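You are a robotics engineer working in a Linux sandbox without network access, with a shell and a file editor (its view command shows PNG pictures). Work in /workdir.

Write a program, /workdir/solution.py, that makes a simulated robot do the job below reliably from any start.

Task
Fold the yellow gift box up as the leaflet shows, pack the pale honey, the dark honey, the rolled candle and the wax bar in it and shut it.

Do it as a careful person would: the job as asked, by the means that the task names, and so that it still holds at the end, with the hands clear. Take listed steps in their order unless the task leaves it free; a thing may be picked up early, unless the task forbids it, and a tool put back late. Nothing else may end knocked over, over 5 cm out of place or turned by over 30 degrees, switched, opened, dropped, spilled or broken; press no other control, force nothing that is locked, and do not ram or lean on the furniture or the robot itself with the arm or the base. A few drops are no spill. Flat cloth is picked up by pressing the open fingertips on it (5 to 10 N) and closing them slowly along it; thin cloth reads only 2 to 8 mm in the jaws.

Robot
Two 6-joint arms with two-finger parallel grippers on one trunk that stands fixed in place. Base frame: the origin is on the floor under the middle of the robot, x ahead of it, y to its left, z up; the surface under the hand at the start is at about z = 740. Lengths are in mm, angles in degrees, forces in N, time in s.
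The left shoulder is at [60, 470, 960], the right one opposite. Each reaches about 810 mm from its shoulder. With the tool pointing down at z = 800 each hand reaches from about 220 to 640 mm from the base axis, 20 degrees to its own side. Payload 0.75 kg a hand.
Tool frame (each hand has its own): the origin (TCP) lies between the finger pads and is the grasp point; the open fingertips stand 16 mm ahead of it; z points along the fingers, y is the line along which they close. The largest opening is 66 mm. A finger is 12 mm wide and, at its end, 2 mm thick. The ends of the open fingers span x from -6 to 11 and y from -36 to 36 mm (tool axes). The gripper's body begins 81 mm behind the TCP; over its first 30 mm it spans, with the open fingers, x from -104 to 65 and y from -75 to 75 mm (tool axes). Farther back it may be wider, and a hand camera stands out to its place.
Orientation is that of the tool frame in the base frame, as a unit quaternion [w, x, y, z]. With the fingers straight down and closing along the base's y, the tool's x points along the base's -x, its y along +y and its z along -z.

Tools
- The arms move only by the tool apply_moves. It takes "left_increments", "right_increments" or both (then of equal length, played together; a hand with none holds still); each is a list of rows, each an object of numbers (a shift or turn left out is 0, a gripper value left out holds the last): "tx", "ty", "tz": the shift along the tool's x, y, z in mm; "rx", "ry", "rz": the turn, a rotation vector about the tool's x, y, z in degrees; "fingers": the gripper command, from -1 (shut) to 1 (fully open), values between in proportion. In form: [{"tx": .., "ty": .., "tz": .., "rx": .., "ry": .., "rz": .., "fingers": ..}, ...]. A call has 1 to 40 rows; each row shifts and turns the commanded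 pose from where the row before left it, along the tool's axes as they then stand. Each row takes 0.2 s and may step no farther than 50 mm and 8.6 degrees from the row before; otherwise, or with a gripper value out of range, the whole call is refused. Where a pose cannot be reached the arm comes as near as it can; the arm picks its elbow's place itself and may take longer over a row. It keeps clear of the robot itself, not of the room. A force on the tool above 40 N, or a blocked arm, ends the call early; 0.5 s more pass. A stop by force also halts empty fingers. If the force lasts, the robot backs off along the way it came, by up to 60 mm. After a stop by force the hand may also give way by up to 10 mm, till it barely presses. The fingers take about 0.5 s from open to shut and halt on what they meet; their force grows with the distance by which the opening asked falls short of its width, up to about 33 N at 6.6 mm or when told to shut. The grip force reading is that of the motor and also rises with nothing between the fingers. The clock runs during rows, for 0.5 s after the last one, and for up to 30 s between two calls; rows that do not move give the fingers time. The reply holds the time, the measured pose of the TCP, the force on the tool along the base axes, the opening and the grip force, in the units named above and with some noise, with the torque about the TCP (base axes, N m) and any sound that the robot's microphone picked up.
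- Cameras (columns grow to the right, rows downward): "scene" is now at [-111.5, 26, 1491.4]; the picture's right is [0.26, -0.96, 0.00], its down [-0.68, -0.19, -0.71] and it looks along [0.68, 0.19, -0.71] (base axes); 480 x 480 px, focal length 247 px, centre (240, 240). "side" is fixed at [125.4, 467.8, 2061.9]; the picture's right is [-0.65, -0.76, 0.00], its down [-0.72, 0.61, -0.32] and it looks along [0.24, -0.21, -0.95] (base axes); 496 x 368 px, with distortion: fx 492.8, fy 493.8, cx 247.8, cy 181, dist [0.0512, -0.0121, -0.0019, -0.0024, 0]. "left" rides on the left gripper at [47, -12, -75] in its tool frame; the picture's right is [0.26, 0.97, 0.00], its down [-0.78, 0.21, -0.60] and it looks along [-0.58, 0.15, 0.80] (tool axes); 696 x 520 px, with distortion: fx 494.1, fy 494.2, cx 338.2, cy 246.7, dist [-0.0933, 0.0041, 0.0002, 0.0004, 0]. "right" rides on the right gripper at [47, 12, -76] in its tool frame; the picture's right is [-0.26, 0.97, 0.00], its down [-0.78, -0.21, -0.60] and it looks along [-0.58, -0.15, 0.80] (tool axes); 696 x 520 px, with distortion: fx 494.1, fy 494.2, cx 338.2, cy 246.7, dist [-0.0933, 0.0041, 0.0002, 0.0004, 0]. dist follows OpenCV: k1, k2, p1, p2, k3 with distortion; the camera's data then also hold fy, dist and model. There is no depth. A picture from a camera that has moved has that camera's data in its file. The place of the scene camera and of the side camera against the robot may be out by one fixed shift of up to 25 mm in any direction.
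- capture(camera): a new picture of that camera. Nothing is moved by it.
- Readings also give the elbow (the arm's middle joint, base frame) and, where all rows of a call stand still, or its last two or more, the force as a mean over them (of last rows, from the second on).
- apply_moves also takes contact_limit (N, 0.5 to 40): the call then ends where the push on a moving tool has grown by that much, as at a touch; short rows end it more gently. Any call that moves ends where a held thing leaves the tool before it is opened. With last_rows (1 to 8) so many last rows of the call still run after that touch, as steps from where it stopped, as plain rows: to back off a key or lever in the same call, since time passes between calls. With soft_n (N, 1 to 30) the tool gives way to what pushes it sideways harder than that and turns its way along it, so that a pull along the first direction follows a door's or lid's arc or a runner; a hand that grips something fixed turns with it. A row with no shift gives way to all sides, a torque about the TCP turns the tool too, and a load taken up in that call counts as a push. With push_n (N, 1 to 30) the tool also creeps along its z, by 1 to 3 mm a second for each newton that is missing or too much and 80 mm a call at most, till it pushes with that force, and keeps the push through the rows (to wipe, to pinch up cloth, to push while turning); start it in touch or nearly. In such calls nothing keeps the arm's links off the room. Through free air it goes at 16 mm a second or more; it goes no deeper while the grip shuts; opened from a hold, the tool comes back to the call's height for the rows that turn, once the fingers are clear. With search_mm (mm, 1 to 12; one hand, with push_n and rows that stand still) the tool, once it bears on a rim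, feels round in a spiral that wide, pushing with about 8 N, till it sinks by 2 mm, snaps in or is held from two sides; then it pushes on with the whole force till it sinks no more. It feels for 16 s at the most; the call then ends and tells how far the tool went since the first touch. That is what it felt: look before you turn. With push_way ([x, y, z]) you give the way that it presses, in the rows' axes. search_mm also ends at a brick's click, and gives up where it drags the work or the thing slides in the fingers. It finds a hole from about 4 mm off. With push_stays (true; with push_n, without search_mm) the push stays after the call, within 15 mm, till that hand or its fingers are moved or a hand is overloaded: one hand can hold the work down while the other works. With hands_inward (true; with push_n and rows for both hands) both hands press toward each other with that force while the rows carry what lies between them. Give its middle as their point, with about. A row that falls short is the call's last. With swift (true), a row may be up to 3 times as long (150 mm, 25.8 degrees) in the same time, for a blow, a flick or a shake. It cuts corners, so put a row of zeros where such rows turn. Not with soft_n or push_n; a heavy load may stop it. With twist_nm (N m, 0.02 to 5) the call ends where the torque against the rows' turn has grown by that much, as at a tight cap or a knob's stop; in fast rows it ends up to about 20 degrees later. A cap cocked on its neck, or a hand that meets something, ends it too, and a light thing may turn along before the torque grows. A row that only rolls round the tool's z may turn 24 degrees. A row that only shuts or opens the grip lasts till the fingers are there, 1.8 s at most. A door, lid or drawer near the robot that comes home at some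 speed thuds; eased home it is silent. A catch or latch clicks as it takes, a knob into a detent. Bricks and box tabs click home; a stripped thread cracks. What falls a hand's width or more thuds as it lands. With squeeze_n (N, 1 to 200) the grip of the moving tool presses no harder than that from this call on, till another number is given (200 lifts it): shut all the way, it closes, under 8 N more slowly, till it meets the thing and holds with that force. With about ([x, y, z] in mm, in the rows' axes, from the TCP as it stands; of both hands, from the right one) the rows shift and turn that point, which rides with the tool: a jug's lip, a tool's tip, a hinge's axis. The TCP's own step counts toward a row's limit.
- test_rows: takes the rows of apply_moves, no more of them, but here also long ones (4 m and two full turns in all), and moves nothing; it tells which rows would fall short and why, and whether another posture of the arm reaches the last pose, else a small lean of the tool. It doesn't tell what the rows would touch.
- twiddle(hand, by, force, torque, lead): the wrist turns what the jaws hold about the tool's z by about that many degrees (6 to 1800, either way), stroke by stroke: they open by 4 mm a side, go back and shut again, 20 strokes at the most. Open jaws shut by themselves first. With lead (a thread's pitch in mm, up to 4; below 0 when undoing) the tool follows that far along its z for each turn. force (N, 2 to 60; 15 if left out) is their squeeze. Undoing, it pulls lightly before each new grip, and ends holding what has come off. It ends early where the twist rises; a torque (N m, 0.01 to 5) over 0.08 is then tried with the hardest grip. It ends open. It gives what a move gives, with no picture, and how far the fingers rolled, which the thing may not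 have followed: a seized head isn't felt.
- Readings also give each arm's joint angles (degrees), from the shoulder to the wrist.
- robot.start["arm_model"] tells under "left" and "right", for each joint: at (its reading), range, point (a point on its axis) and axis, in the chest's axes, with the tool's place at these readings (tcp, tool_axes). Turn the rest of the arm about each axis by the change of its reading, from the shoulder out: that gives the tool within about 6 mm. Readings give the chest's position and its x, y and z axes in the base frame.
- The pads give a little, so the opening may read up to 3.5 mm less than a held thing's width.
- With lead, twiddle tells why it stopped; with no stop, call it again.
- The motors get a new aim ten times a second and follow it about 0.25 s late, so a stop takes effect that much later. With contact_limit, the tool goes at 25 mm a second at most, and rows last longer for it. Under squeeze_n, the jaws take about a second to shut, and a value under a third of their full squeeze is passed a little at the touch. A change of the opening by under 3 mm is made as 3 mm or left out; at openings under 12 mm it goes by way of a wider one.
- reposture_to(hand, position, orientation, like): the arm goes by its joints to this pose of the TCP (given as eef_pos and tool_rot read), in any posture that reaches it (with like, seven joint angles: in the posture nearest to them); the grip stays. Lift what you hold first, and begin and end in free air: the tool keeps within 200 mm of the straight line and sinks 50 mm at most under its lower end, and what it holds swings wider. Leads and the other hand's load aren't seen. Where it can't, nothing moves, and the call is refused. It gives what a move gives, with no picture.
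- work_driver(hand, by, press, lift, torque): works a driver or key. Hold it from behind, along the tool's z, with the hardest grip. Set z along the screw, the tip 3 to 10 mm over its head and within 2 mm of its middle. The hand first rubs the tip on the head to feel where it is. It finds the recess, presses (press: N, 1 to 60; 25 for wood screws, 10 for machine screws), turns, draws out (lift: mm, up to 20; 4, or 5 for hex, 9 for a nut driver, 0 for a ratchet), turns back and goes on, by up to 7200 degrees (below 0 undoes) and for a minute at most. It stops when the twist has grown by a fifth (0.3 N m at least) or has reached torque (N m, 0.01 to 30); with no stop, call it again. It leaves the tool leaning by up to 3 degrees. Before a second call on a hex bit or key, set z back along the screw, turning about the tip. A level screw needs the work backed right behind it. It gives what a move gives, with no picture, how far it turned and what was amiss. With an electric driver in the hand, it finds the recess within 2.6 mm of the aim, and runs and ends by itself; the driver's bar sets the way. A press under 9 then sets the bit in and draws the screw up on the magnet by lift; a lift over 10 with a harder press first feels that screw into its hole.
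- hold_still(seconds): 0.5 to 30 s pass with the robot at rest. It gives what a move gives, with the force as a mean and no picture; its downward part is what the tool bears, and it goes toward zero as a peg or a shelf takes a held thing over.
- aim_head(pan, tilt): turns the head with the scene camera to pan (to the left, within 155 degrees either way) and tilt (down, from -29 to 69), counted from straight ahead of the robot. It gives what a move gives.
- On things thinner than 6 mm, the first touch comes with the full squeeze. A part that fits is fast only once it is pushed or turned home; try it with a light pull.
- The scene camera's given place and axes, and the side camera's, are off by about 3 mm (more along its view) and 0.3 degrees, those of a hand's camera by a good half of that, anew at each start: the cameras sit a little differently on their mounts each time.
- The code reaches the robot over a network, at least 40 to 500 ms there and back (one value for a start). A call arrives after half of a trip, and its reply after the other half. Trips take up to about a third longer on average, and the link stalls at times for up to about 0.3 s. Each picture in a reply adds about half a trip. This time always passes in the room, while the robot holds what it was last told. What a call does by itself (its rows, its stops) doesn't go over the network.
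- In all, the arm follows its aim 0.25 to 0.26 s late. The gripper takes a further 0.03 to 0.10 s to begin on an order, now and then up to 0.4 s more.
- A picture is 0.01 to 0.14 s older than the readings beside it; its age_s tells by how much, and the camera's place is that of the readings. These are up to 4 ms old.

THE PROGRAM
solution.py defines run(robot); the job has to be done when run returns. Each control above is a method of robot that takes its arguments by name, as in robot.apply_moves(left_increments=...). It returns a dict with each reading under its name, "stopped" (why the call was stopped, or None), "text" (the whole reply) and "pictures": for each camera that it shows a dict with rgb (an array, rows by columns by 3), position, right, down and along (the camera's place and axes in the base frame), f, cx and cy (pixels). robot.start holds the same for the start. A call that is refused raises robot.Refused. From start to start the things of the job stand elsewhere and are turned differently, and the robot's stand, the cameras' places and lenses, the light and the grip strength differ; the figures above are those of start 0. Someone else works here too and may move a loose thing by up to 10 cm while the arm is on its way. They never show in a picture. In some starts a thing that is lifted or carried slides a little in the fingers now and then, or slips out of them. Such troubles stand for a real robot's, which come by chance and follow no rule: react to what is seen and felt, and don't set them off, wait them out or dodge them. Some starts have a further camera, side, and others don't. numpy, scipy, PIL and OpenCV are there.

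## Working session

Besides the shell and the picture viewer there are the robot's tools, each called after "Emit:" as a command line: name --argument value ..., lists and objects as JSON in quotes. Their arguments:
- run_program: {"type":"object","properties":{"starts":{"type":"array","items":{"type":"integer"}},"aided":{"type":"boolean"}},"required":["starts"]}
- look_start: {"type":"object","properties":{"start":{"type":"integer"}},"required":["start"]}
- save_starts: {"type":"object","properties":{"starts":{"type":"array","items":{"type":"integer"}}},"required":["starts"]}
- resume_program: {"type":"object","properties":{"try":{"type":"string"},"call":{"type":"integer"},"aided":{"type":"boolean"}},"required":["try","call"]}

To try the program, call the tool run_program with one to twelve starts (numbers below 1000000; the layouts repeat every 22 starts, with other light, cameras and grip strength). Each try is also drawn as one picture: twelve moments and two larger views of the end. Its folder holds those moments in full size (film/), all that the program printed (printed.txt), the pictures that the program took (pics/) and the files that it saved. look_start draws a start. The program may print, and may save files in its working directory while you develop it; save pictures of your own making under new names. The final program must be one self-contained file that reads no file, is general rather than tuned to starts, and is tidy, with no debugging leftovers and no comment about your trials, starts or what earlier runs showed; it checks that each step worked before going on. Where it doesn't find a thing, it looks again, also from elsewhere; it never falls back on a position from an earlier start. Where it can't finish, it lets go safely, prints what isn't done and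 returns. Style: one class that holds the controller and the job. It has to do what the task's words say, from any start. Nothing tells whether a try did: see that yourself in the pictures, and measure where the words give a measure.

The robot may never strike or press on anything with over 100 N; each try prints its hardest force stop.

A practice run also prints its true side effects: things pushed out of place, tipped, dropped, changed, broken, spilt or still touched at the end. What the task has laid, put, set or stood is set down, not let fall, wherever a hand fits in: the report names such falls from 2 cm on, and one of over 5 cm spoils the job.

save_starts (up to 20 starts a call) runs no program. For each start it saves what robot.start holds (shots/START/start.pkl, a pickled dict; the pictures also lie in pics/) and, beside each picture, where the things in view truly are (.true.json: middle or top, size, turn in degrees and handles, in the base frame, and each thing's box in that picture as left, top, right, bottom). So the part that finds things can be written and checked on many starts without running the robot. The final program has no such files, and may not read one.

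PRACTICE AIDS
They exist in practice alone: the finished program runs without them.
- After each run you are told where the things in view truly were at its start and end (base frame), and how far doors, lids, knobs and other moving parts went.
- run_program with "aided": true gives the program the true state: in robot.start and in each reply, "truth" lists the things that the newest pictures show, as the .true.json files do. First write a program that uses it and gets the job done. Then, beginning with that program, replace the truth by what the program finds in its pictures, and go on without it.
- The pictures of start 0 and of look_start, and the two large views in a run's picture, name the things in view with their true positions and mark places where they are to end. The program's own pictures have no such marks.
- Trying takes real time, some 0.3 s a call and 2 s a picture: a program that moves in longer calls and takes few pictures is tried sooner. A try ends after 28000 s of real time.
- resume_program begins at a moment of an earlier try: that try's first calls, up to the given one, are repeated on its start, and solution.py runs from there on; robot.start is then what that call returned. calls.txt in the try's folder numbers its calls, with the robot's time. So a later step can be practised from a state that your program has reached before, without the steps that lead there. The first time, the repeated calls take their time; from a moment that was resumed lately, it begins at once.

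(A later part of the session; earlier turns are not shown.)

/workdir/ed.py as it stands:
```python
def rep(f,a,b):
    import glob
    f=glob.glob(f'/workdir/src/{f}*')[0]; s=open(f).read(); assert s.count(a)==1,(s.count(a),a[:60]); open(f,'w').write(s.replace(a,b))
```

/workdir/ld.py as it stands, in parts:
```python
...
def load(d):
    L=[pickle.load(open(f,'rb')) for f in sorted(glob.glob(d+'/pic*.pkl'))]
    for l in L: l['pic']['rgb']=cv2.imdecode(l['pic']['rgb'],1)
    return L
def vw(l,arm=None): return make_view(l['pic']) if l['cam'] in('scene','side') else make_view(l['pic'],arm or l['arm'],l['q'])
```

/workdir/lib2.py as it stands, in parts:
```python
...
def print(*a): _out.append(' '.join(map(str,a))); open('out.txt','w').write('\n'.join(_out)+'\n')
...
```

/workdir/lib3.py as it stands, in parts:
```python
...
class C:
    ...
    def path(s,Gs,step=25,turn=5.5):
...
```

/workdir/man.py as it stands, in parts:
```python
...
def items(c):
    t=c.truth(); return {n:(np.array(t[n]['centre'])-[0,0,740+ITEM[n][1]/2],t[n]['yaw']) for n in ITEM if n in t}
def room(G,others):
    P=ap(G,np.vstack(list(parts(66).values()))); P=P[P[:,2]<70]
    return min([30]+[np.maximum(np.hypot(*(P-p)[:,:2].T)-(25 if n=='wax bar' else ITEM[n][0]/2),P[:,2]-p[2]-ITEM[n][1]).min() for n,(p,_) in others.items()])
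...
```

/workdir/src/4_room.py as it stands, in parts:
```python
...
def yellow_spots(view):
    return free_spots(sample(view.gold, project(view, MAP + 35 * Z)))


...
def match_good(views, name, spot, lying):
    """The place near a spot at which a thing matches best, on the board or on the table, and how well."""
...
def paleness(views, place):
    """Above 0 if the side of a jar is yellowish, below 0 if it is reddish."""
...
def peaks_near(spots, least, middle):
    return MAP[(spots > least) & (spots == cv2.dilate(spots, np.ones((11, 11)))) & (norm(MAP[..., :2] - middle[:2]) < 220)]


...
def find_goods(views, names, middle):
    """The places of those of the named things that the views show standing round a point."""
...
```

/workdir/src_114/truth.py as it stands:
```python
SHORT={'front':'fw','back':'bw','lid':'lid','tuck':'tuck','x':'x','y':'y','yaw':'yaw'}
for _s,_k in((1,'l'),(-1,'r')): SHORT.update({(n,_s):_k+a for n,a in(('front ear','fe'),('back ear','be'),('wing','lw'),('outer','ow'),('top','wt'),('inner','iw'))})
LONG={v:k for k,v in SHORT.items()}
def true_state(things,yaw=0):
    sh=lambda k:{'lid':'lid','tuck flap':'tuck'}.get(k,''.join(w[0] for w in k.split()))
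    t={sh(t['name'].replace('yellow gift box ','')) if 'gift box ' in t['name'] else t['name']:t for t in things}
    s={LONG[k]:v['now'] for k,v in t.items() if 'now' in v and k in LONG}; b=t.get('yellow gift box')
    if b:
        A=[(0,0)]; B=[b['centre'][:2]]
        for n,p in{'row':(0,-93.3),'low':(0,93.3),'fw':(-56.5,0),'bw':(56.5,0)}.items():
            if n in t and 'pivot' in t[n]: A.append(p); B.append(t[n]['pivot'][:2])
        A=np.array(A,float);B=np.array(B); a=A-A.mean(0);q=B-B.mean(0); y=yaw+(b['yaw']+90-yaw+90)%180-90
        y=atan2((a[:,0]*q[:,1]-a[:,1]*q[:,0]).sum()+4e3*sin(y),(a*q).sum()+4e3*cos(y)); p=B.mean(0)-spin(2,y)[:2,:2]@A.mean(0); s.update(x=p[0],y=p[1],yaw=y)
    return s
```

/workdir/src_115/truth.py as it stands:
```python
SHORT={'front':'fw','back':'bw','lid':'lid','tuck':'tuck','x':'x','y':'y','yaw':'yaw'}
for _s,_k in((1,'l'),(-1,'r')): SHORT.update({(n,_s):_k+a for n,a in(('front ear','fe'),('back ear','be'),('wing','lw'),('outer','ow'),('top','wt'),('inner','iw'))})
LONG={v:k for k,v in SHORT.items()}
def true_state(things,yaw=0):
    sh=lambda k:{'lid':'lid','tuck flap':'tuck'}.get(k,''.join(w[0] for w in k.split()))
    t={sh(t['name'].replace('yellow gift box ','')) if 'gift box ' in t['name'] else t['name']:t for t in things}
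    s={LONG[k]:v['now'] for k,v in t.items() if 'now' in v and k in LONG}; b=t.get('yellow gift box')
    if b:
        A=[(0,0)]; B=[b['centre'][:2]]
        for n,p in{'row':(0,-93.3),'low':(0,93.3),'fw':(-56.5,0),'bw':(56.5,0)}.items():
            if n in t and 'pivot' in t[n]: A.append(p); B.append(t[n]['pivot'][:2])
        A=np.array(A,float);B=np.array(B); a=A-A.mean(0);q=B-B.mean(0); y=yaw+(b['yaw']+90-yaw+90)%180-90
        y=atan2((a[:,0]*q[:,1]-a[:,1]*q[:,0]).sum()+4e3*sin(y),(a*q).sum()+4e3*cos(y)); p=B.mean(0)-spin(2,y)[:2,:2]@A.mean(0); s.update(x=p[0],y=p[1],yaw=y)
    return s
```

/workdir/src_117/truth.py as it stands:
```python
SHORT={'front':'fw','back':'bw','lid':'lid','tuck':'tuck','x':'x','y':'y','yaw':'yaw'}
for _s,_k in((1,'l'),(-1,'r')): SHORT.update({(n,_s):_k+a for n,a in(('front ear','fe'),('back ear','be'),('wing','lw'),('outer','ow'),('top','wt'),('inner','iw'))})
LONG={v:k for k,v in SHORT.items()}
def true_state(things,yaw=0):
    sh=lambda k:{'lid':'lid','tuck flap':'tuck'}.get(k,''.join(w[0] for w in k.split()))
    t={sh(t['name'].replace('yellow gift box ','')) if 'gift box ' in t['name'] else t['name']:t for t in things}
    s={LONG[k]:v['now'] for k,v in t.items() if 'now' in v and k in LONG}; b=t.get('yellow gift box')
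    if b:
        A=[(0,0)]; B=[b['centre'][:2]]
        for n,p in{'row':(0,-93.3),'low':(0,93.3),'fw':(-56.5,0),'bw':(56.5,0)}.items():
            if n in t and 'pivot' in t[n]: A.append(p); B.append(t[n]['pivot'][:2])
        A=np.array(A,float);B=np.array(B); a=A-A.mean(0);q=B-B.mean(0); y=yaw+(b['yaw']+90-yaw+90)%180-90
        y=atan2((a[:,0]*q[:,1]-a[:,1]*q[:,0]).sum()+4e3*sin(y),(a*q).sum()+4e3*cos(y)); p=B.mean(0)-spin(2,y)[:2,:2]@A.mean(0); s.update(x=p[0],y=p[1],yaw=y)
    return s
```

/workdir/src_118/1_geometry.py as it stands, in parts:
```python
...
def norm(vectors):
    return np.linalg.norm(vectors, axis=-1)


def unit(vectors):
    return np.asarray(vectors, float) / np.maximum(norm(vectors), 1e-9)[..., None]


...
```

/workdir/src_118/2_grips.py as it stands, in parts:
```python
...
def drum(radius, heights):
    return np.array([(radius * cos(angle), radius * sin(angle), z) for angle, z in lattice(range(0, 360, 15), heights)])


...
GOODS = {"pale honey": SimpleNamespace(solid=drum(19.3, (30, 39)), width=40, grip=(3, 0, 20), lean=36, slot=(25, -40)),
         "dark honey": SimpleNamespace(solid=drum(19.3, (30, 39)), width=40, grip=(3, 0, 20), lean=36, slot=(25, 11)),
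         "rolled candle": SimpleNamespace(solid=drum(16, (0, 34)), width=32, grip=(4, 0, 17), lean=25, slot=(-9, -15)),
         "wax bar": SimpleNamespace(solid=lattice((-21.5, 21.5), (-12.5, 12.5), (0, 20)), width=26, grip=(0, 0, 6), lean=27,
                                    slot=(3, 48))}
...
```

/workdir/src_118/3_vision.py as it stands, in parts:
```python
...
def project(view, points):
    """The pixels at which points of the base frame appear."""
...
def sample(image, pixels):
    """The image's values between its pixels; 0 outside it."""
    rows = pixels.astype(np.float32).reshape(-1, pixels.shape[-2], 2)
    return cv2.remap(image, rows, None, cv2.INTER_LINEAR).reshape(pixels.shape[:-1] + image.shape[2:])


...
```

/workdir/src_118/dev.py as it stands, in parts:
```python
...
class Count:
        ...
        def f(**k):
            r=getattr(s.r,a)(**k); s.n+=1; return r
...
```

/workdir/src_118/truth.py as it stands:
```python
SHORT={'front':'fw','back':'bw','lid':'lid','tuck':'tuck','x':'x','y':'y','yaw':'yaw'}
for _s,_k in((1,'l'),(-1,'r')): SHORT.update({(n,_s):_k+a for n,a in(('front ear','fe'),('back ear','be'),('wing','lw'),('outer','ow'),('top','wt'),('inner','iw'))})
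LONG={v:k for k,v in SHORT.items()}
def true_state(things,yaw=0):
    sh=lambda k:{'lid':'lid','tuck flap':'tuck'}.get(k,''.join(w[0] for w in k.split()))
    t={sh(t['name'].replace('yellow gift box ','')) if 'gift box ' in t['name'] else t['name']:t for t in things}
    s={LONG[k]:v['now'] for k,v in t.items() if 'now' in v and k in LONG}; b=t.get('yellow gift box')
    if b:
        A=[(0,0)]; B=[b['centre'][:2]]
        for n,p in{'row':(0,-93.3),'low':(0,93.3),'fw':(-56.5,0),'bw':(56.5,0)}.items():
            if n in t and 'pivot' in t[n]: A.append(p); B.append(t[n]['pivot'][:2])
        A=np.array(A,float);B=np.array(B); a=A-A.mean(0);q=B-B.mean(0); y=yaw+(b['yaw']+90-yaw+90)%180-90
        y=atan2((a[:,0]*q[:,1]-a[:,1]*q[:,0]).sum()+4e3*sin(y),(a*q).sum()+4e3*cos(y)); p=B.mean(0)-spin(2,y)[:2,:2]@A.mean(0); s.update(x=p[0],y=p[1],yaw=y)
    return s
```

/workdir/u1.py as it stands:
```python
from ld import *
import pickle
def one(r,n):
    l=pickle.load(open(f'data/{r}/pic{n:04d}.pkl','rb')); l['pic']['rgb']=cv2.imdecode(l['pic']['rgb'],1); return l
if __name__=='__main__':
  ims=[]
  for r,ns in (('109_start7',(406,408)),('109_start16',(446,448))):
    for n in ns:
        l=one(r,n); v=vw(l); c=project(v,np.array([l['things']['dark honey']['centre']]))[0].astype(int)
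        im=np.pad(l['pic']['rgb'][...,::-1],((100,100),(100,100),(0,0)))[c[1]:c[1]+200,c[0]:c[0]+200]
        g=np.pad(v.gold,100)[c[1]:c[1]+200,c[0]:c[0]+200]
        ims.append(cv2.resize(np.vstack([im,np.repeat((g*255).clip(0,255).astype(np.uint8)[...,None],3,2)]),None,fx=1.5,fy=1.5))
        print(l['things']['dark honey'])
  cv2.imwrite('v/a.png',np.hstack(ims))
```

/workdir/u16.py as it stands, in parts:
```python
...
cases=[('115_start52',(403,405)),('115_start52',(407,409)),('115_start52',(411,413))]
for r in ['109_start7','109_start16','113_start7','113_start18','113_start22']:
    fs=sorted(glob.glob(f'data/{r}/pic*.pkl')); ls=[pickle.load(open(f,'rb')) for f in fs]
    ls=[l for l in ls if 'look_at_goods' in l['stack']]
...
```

```bash
cd /workdir && cat > w5.py <<'E'
from u1 import *
ims=[]
for r,n in ('112_start24',35),('112_start36',35),('112_start36',39),('112_start26',393),('114_start44',391),('113_start18',81),('113_start18',91),('113_start22',231):
    ns=sorted(int(f[-8:-4]) for f in glob.glob(f'data/{r}/pic*.pkl')); i=ns.index(n)
    L=[one(r,m) for m in ns[i:i+2]]; views=[vw(l) for l in L]; G=L[0]['room'].goods; names=list(G) or list(GOODS)
    c=views[0].camera; ray=c[:3,:3]@unit((0,-.2,1)); mid=c[:3,3]+ray*(770-c[2,3])/ray[2]
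    peaks = peaks_near(np.max([yellow_spots(view) for view in views], 0), .1, mid)
    print(r,ns[i:i+5])
    for p in peaks:
        ms=[match_good(views,k,p,False) for k in names]
        if max(m[1] for m in ms)>.45: print('  ',p[:2],{k[:4]:round(float(m[1]),2) for k,m in zip(names,ms)},'%.3f'%paleness(views,ms[0][0]))
    ims.append(np.vstack([cv2.resize(l['pic']['rgb'][...,::-1],None,fx=.5,fy=.5) for l in L]))
cv2.imwrite('v/a.png',np.vstack([np.hstack(ims[:4]),np.hstack(ims[4:])]))
E
python3 w5.py
```

```text
112_start24 [35, 37, 39, 41, 44]
   [385.   0.] {'pale': 0.79, 'dark': 0.79, 'roll': 0.35, 'wax ': 0.31} -0.047
   [430. -75.] {'pale': 0.52, 'dark': 0.52, 'roll': 0.35, 'wax ': 0.28} 0.035
   [465.  50.] {'pale': 0.45, 'dark': 0.45, 'roll': 0.51, 'wax ': 0.86} 0.046
   [505. -20.] {'pale': 0.58, 'dark': 0.58, 'roll': 0.87, 'wax ': 0.43} 0.017
112_start36 [35, 37, 39, 41, 43]
   [325.  25.] {'pale': 0.66, 'dark': 0.66, 'roll': 0.15, 'wax ': 0.26} -0.030
   [330. 165.] {'pale': 0.42, 'dark': 0.42, 'roll': 0.43, 'wax ': 0.48} 0.022
   [355. 110.] {'pale': 0.41, 'dark': 0.41, 'roll': 0.47, 'wax ': 0.83} 0.031
   [380. 195.] {'pale': 0.46, 'dark': 0.46, 'roll': 0.41, 'wax ': 0.48} 0.014
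   [385. -20.] {'pale': 0.51, 'dark': 0.51, 'roll': 0.34, 'wax ': 0.33} 0.041
   [425.  70.] {'pale': 0.56, 'dark': 0.56, 'roll': 0.87, 'wax ': 0.43} 0.014
112_start36 [39, 41, 43, 45, 48]
   [325. 165.] {'dark': 0.3, 'roll': 0.38, 'wax ': 0.46} 0.049
   [355. 105.] {'dark': 0.48, 'roll': 0.58, 'wax ': 0.86} 0.037
   [390. -15.] {'dark': 0.64, 'roll': 0.49, 'wax ': 0.38} 0.046
   [395. 185.] {'dark': 0.3, 'roll': 0.36, 'wax ': 0.47} 0.032
   [425.  70.] {'dark': 0.62, 'roll': 0.87, 'wax ': 0.49} 0.009
112_start26 [393, 395, 397, 411, 413]
   [320.  40.] {'roll': 0.85, 'wax ': 0.34} 0.018
   [465. -25.] {'roll': 0.53, 'wax ': 0.6} 0.015
114_start44 [391, 393, 395, 408, 411]
   [ 405. -105.] {'dark': 0.84, 'roll': 0.37, 'wax ': 0.29} -0.072
   [ 480. -280.] {'dark': 0.41, 'roll': 0.22, 'wax ': 0.54} -0.006
   [535. -70.] {'dark': 0.5, 'roll': 0.9, 'wax ': 0.65} 0.060
113_start18 [81, 83, 85, 87, 89]
   [405.  40.] {'pale': 0.27, 'dark': 0.27, 'roll': 0.34, 'wax ': 0.45} 0.066
   [425. -20.] {'pale': 0.54, 'dark': 0.54, 'roll': 0.41, 'wax ': 0.61} 0.063
   [425. -15.] {'pale': 0.54, 'dark': 0.54, 'roll': 0.42, 'wax ': 0.6} 0.063
   [430. -15.] {'pale': 0.55, 'dark': 0.55, 'roll': 0.38, 'wax ': 0.6} 0.064
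   [ 435. -125.] {'pale': 0.87, 'dark': 0.87, 'roll': 0.53, 'wax ': 0.44} -0.022
   [480.  40.] {'pale': 0.28, 'dark': 0.28, 'roll': 0.33, 'wax ': 0.47} 0.068
113_start18 [91, 93, 95, 109, 111]
   [ 410. -175.] {'pale': 0.3, 'dark': 0.3, 'roll': 0.2, 'wax ': 0.47} -0.005
   [415. -25.] {'pale': 0.53, 'dark': 0.53, 'roll': 0.42, 'wax ': 0.58} 0.064
   [ 430. -130.] {'pale': 0.85, 'dark': 0.85, 'roll': 0.51, 'wax ': 0.37} -0.026
   [470.  50.] {'pale': 0.27, 'dark': 0.27, 'roll': 0.35, 'wax ': 0.46} 0.066
113_start22 [231, 233, 235, 237, 239]
   [325. -60.] {'roll': 0.53, 'wax ': 0.49} 0.064
   [455. -15.] {'roll': 0.26, 'wax ': 0.89} 0.012
```

View /workdir/v/a.png

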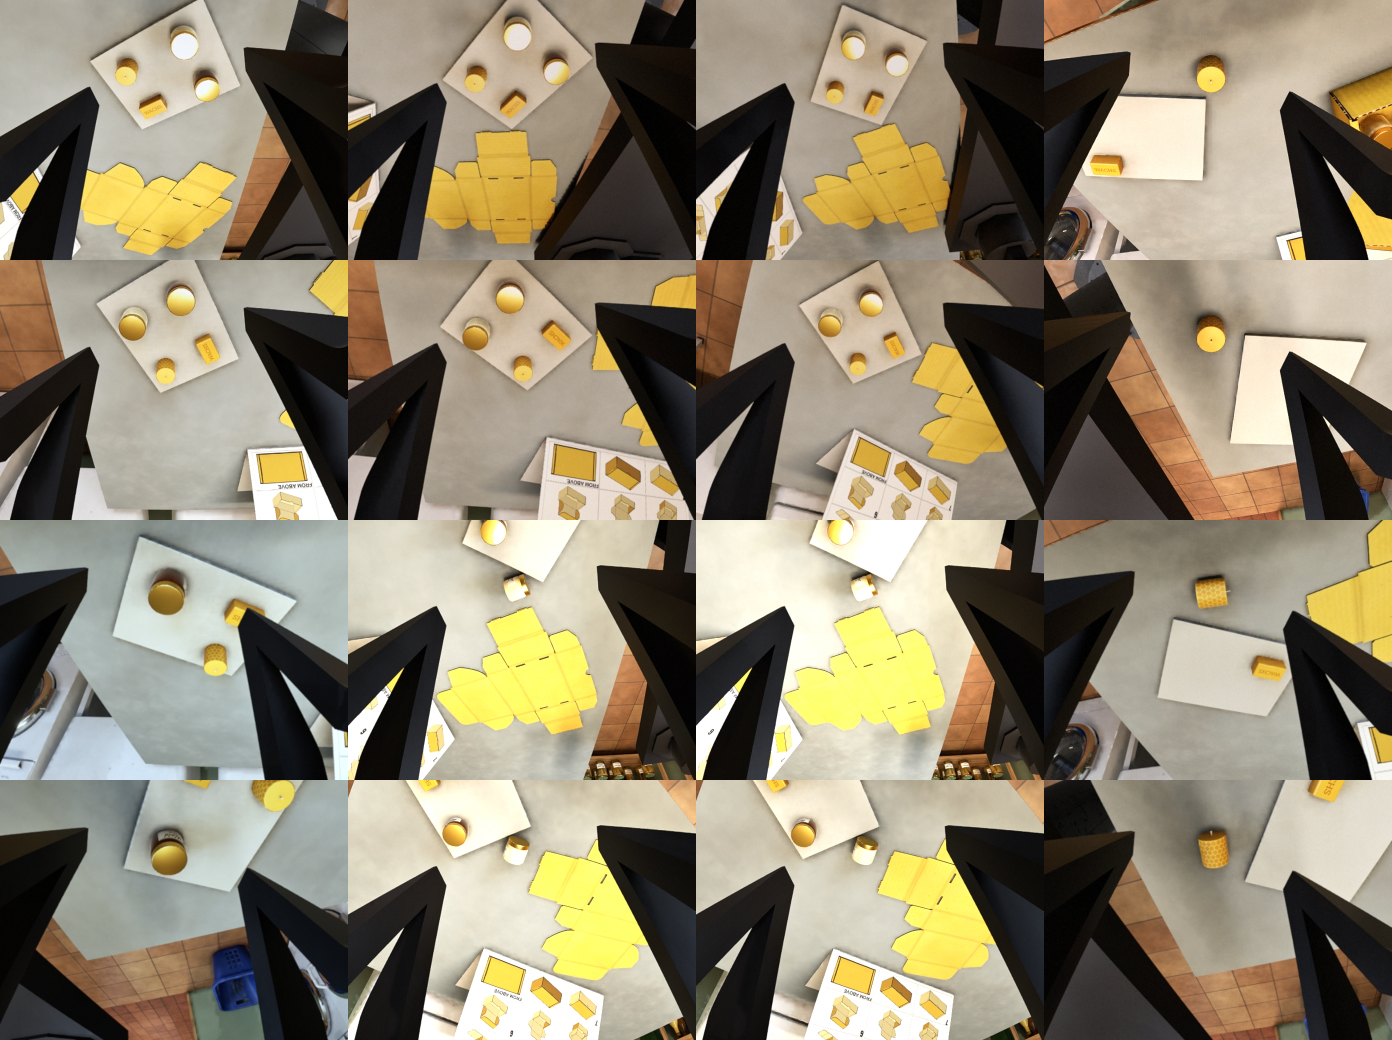

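```bash
cd /workdir && cat > w6.py <<'E'
from u1 import *
import os
for r,n in ('112_start24',35),('112_start36',35),('112_start36',39),('112_start26',393),('114_start44',391),('113_start18',81),('113_start22',231),('115_start77',35),('115_start20',35),('115_start60',35):
    l=one(r,n); v=vw(l); rgb=l['pic']['rgb']; m=rgb[...,:2].min(2)
    o=[]
    for k in 'pale honey','dark honey','honey gift fittings board':
        c=np.array(l['things'][k]['centre'])+(0,0,19*('honey'==k[-5:])); p=sample(rgb.astype(np.float32),project(v,c+drum(8,[0]))); o.append(np.percentile(p,80,axis=0).round())
    print(r,n,np.median(m[v.open>0]),np.percentile(m,[99,99.9]),rgb.reshape(-1,3).max(0),*o)
E
python3 w6.py
```

```text
112_start24 35 183.0 [245. 255.] [255 255 255] [241. 245. 250.] [247. 250. 253.] [209. 200. 183.]
112_start36 35 159.0 [222. 228.] [245 236 226] [235. 225. 220.] [231. 222. 217.] [198. 179. 156.]
112_start36 39 157.0 [224. 228.] [243 231 224] [233. 223. 215.] [231. 221. 217.] [202. 183. 161.]
112_start26 393 188.0 [250. 255.] [255 255 255] [200. 120.  24.] [0. 0. 0.] [255. 244. 221.]
114_start44 391 168.0 [226. 242.] [255 255 255] [0. 0. 0.] [140. 106.  34.] [217. 228. 218.]
113_start18 81 218.0 [255. 255.] [255 255 255] [255. 255. 233.] [255. 241. 201.] [255. 246. 221.]
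113_start22 231 165.0 [217. 248.] [253 252 249] [0. 0. 0.] [0. 0. 0.] [217. 211. 196.]
115_start77 35 180.0 [244. 255.] [255 255 255] [252. 237. 175.] [254. 255. 214.] [210. 202. 177.]
115_start20 35 183.0 [249. 255.] [255 255 255] [255. 255. 254.] [247. 221. 151.] [227. 213. 187.]
115_start60 35 194.0 [255. 255.] [255 255 255] [243. 196.  74.] [255. 245. 131.] [239. 223. 201.]
```

```bash
cd /workdir && cat > w7.py <<'E'
from u1 import *
import os
out=[]
for d in sorted(glob.glob('data/11[2-5]_*')+glob.glob('data/109_*'))[int(sys.argv[1])::2]:
    r=os.path.basename(d)
    ls=[l for l in (pickle.load(open(f,'rb')) for f in sorted(glob.glob(d+'/pic*.pkl'))) if 'look_at_goods' in l['stack']]
    for a,b in zip(ls[::2],ls[1::2]):
        views=[vw(one(r,l['n'])) for l in (a,b)]; G=a['room'].goods; names=list(G) or list(GOODS)
        c=views[0].camera; ray=c[:3,:3]@unit((0,-.2,1)); mid=c[:3,3]+ray*(770-c[2,3])/ray[2]
        want=[min(G,key=lambda k:norm(G[k][:2]-mid[:2]))] if G else names
        for p in peaks_near(np.max([yellow_spots(view) for view in views], 0), .1, mid):
            for k in names:
                if k=='dark honey' and 'pale honey' in names: continue
                place,sc=match_good(views,k,p,False)
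                t=[(o,b['things'][o].get('tilt',0)) for o in GOODS if o in b['things'] and norm(place[:2]-b['things'][o]['centre'][:2])<28]
                out.append(dict(r=r,n=a['n'],k=k,sc=sc,t=t,want=want,place=place))
pickle.dump(out,open(f'/tmp/sc{sys.argv[2]}{sys.argv[1]}.pkl','wb'))
E
cat > w8.py <<'E'
from ld import *
for tag in sys.argv[1:]:
  S=sum((pickle.load(open(f'/tmp/sc{tag}{i}.pkl','rb')) for i in (0,1)),[])
  for kind in 'honey','candle','bar':
    s=[x for x in S if x['k'].endswith(kind)]
    T={}
    for x in s:
        if x['t'] and x['t'][0][0].endswith(kind) and x['t'][0][1]%180<20 and x['t'][0][0] in x['want']:
            key=x['r'][0:3]+x['r'][8:],x['n'],x['t'][0][0][0]; T[key]=max(T.get(key,0),round(float(x['sc']),2))
    print(tag,kind,len(T),sorted(T.items(),key=lambda i:i[1])[:7])
    for lab,f in ('nothing',lambda x:not x['t']),('lying',lambda x:x['t'] and 20<x['t'][0][1]<160),('other',lambda x:x['t'] and not x['t'][0][0].endswith(kind) and x['t'][0][1]<20):
        print('    ',lab,sorted([round(float(x['sc']),2) for x in s if f(x)])[::-1][:12])
E
(timeout 570 python3 w7.py 0 A & timeout 570 python3 w7.py 1 A; wait); python3 w8.py A
```

```text
A honey 221 [(('112t36', 39, 'd'), 0.15), (('112t36', 35, 'p'), 0.51), (('112t24', 35, 'p'), 0.52), (('114t52', 35, 'p'), 0.55), (('114t54', 35, 'p'), 0.56), (('115t52', 35, 'p'), 0.58), (('115t85', 348, 'p'), 0.61)]
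     nothing [0.49, 0.48, 0.47, 0.47, 0.47, 0.47, 0.46, 0.46, 0.46, 0.46, 0.46, 0.45]
     lying [0.55, 0.54, 0.54, 0.53, 0.48, 0.47, 0.46, 0.41, 0.32, 0.3, 0.28, 0.27]
     other [0.65, 0.63, 0.63, 0.63, 0.62, 0.62, 0.62, 0.62, 0.61, 0.61, 0.6, 0.6]
A candle 113 [(('109t11', 418, 'r'), 0.73), (('114t55', 424, 'r'), 0.74), (('109t11', 35, 'r'), 0.75), (('115t77', 35, 'r'), 0.75), (('115t77', 424, 'r'), 0.75), (('109t12', 440, 'r'), 0.76), (('114t55', 35, 'r'), 0.76)]
     nothing [0.53, 0.47, 0.47, 0.46, 0.45, 0.45, 0.45, 0.45, 0.44, 0.43, 0.43, 0.43]
     lying [0.54, 0.53, 0.51, 0.5, 0.5, 0.5, 0.5, 0.48, 0.48, 0.46, 0.45, 0.45]
     other [0.71, 0.71, 0.71, 0.7, 0.69, 0.67, 0.64, 0.63, 0.63, 0.63, 0.63, 0.61]
A bar 117 [(('113t18', 91, 'w'), 0), (('113t22', 370, 'w'), 0.71), (('112t41', 429, 'w'), 0.72), (('109t8', 468, 'w'), 0.74), (('112t25', 399, 'w'), 0.74), (('109t12', 476, 'w'), 0.75), (('114t21', 453, 'w'), 0.75)]
     nothing [0.7, 0.68, 0.68, 0.68, 0.67, 0.66, 0.65, 0.65, 0.65, 0.65, 0.6, 0.58]
     lying [0.61, 0.6, 0.6, 0.58, 0.55, 0.53, 0.53, 0.52, 0.51, 0.5, 0.5, 0.5]
     other [0.73, 0.73, 0.71, 0.7, 0.69, 0.68, 0.68, 0.67, 0.65, 0.65, 0.65, 0.64]
```

```bash
cd /workdir && python3 - <<'E'
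from ed import rep
rep(3,'''    _, patches, sizes, _ = cv2.connectedComponentsWithStats((picture["rgb"][..., :2].min(2) > 244).astype(np.uint8))
''','''    white = (picture["rgb"][..., :2].min(2) > 244) | (rgb[..., 2] > .9 * rgb[..., 2].max())
    _, patches, sizes, _ = cv2.connectedComponentsWithStats(white.astype(np.uint8))
''')
E
(timeout 570 python3 w7.py 0 B & timeout 570 python3 w7.py 1 B; wait); python3 w8.py B
```

```text
B honey 221 [(('112t36', 39, 'd'), 0.48), (('115t85', 348, 'p'), 0.61), (('112t40', 35, 'p'), 0.65), (('115t77', 35, 'p'), 0.65), (('109t11', 336, 'p'), 0.66), (('114t55', 35, 'p'), 0.67), (('114t55', 343, 'p'), 0.67)]
     nothing [0.49, 0.48, 0.47, 0.47, 0.47, 0.47, 0.46, 0.46, 0.46, 0.46, 0.46, 0.45]
     lying [0.55, 0.54, 0.54, 0.53, 0.48, 0.47, 0.46, 0.41, 0.33, 0.33, 0.32, 0.32]
     other [0.65, 0.63, 0.63, 0.63, 0.62, 0.62, 0.62, 0.62, 0.61, 0.61, 0.6, 0.6]
B candle 113 [(('109t11', 418, 'r'), 0.73), (('114t55', 424, 'r'), 0.74), (('109t11', 35, 'r'), 0.75), (('115t77', 35, 'r'), 0.75), (('115t77', 424, 'r'), 0.75), (('109t12', 440, 'r'), 0.76), (('114t55', 35, 'r'), 0.76)]
     nothing [0.53, 0.47, 0.47, 0.46, 0.45, 0.45, 0.45, 0.45, 0.44, 0.43, 0.43, 0.43]
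     lying [0.54, 0.53, 0.51, 0.5, 0.5, 0.5, 0.5, 0.48, 0.48, 0.46, 0.45, 0.45]
     other [0.71, 0.71, 0.71, 0.7, 0.69, 0.67, 0.64, 0.63, 0.63, 0.63, 0.63, 0.61]
B bar 117 [(('113t18', 91, 'w'), 0), (('113t22', 370, 'w'), 0.71), (('112t41', 429, 'w'), 0.72), (('109t8', 468, 'w'), 0.74), (('112t25', 399, 'w'), 0.74), (('109t12', 476, 'w'), 0.75), (('114t21', 453, 'w'), 0.75)]
     nothing [0.7, 0.68, 0.68, 0.67, 0.66, 0.65, 0.65, 0.65, 0.65, 0.65, 0.6, 0.58]
     lying [0.61, 0.6, 0.6, 0.58, 0.55, 0.53, 0.53, 0.52, 0.51, 0.5, 0.5, 0.5]
     other [0.73, 0.73, 0.71, 0.7, 0.69, 0.68, 0.68, 0.67, 0.65, 0.65, 0.65, 0.64]
```

```bash
cd /workdir && python3 - <<'E'
from ed import rep
rep(4,'''    merits = [[score + min(paleness(views, place) * {"pale honey": 30, "dark honey": -30}.get(name, 0), 0) - .53
               for place, score in row] for name, row in zip(names, matches)]
''','''    merits = [[score - LEAST_MATCH[name] + min(30 * PALENESS.get(name, 0) * paleness(views, place), 0) for place, score in row]
              for name, row in zip(names, matches)]
''')
rep(4,'''MAP_X, MAP_Y =''','''LEAST_MATCH = {"pale honey": .56, "dark honey": .56, "rolled candle": .62, "wax bar": .66}
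PALENESS = {"pale honey": 1, "dark honey": -1}
MAP_X, MAP_Y =''')
rep(5,'''            found = find_goods(views, names, near)
''','''            found = {name: place for name, place in find_goods(views, names, near).items()
                     if name in wanted or norm((place - self.room.goods[name])[:2]) < 125}
''')
E
./mk < slip.txt
```

```text
(no output)
```

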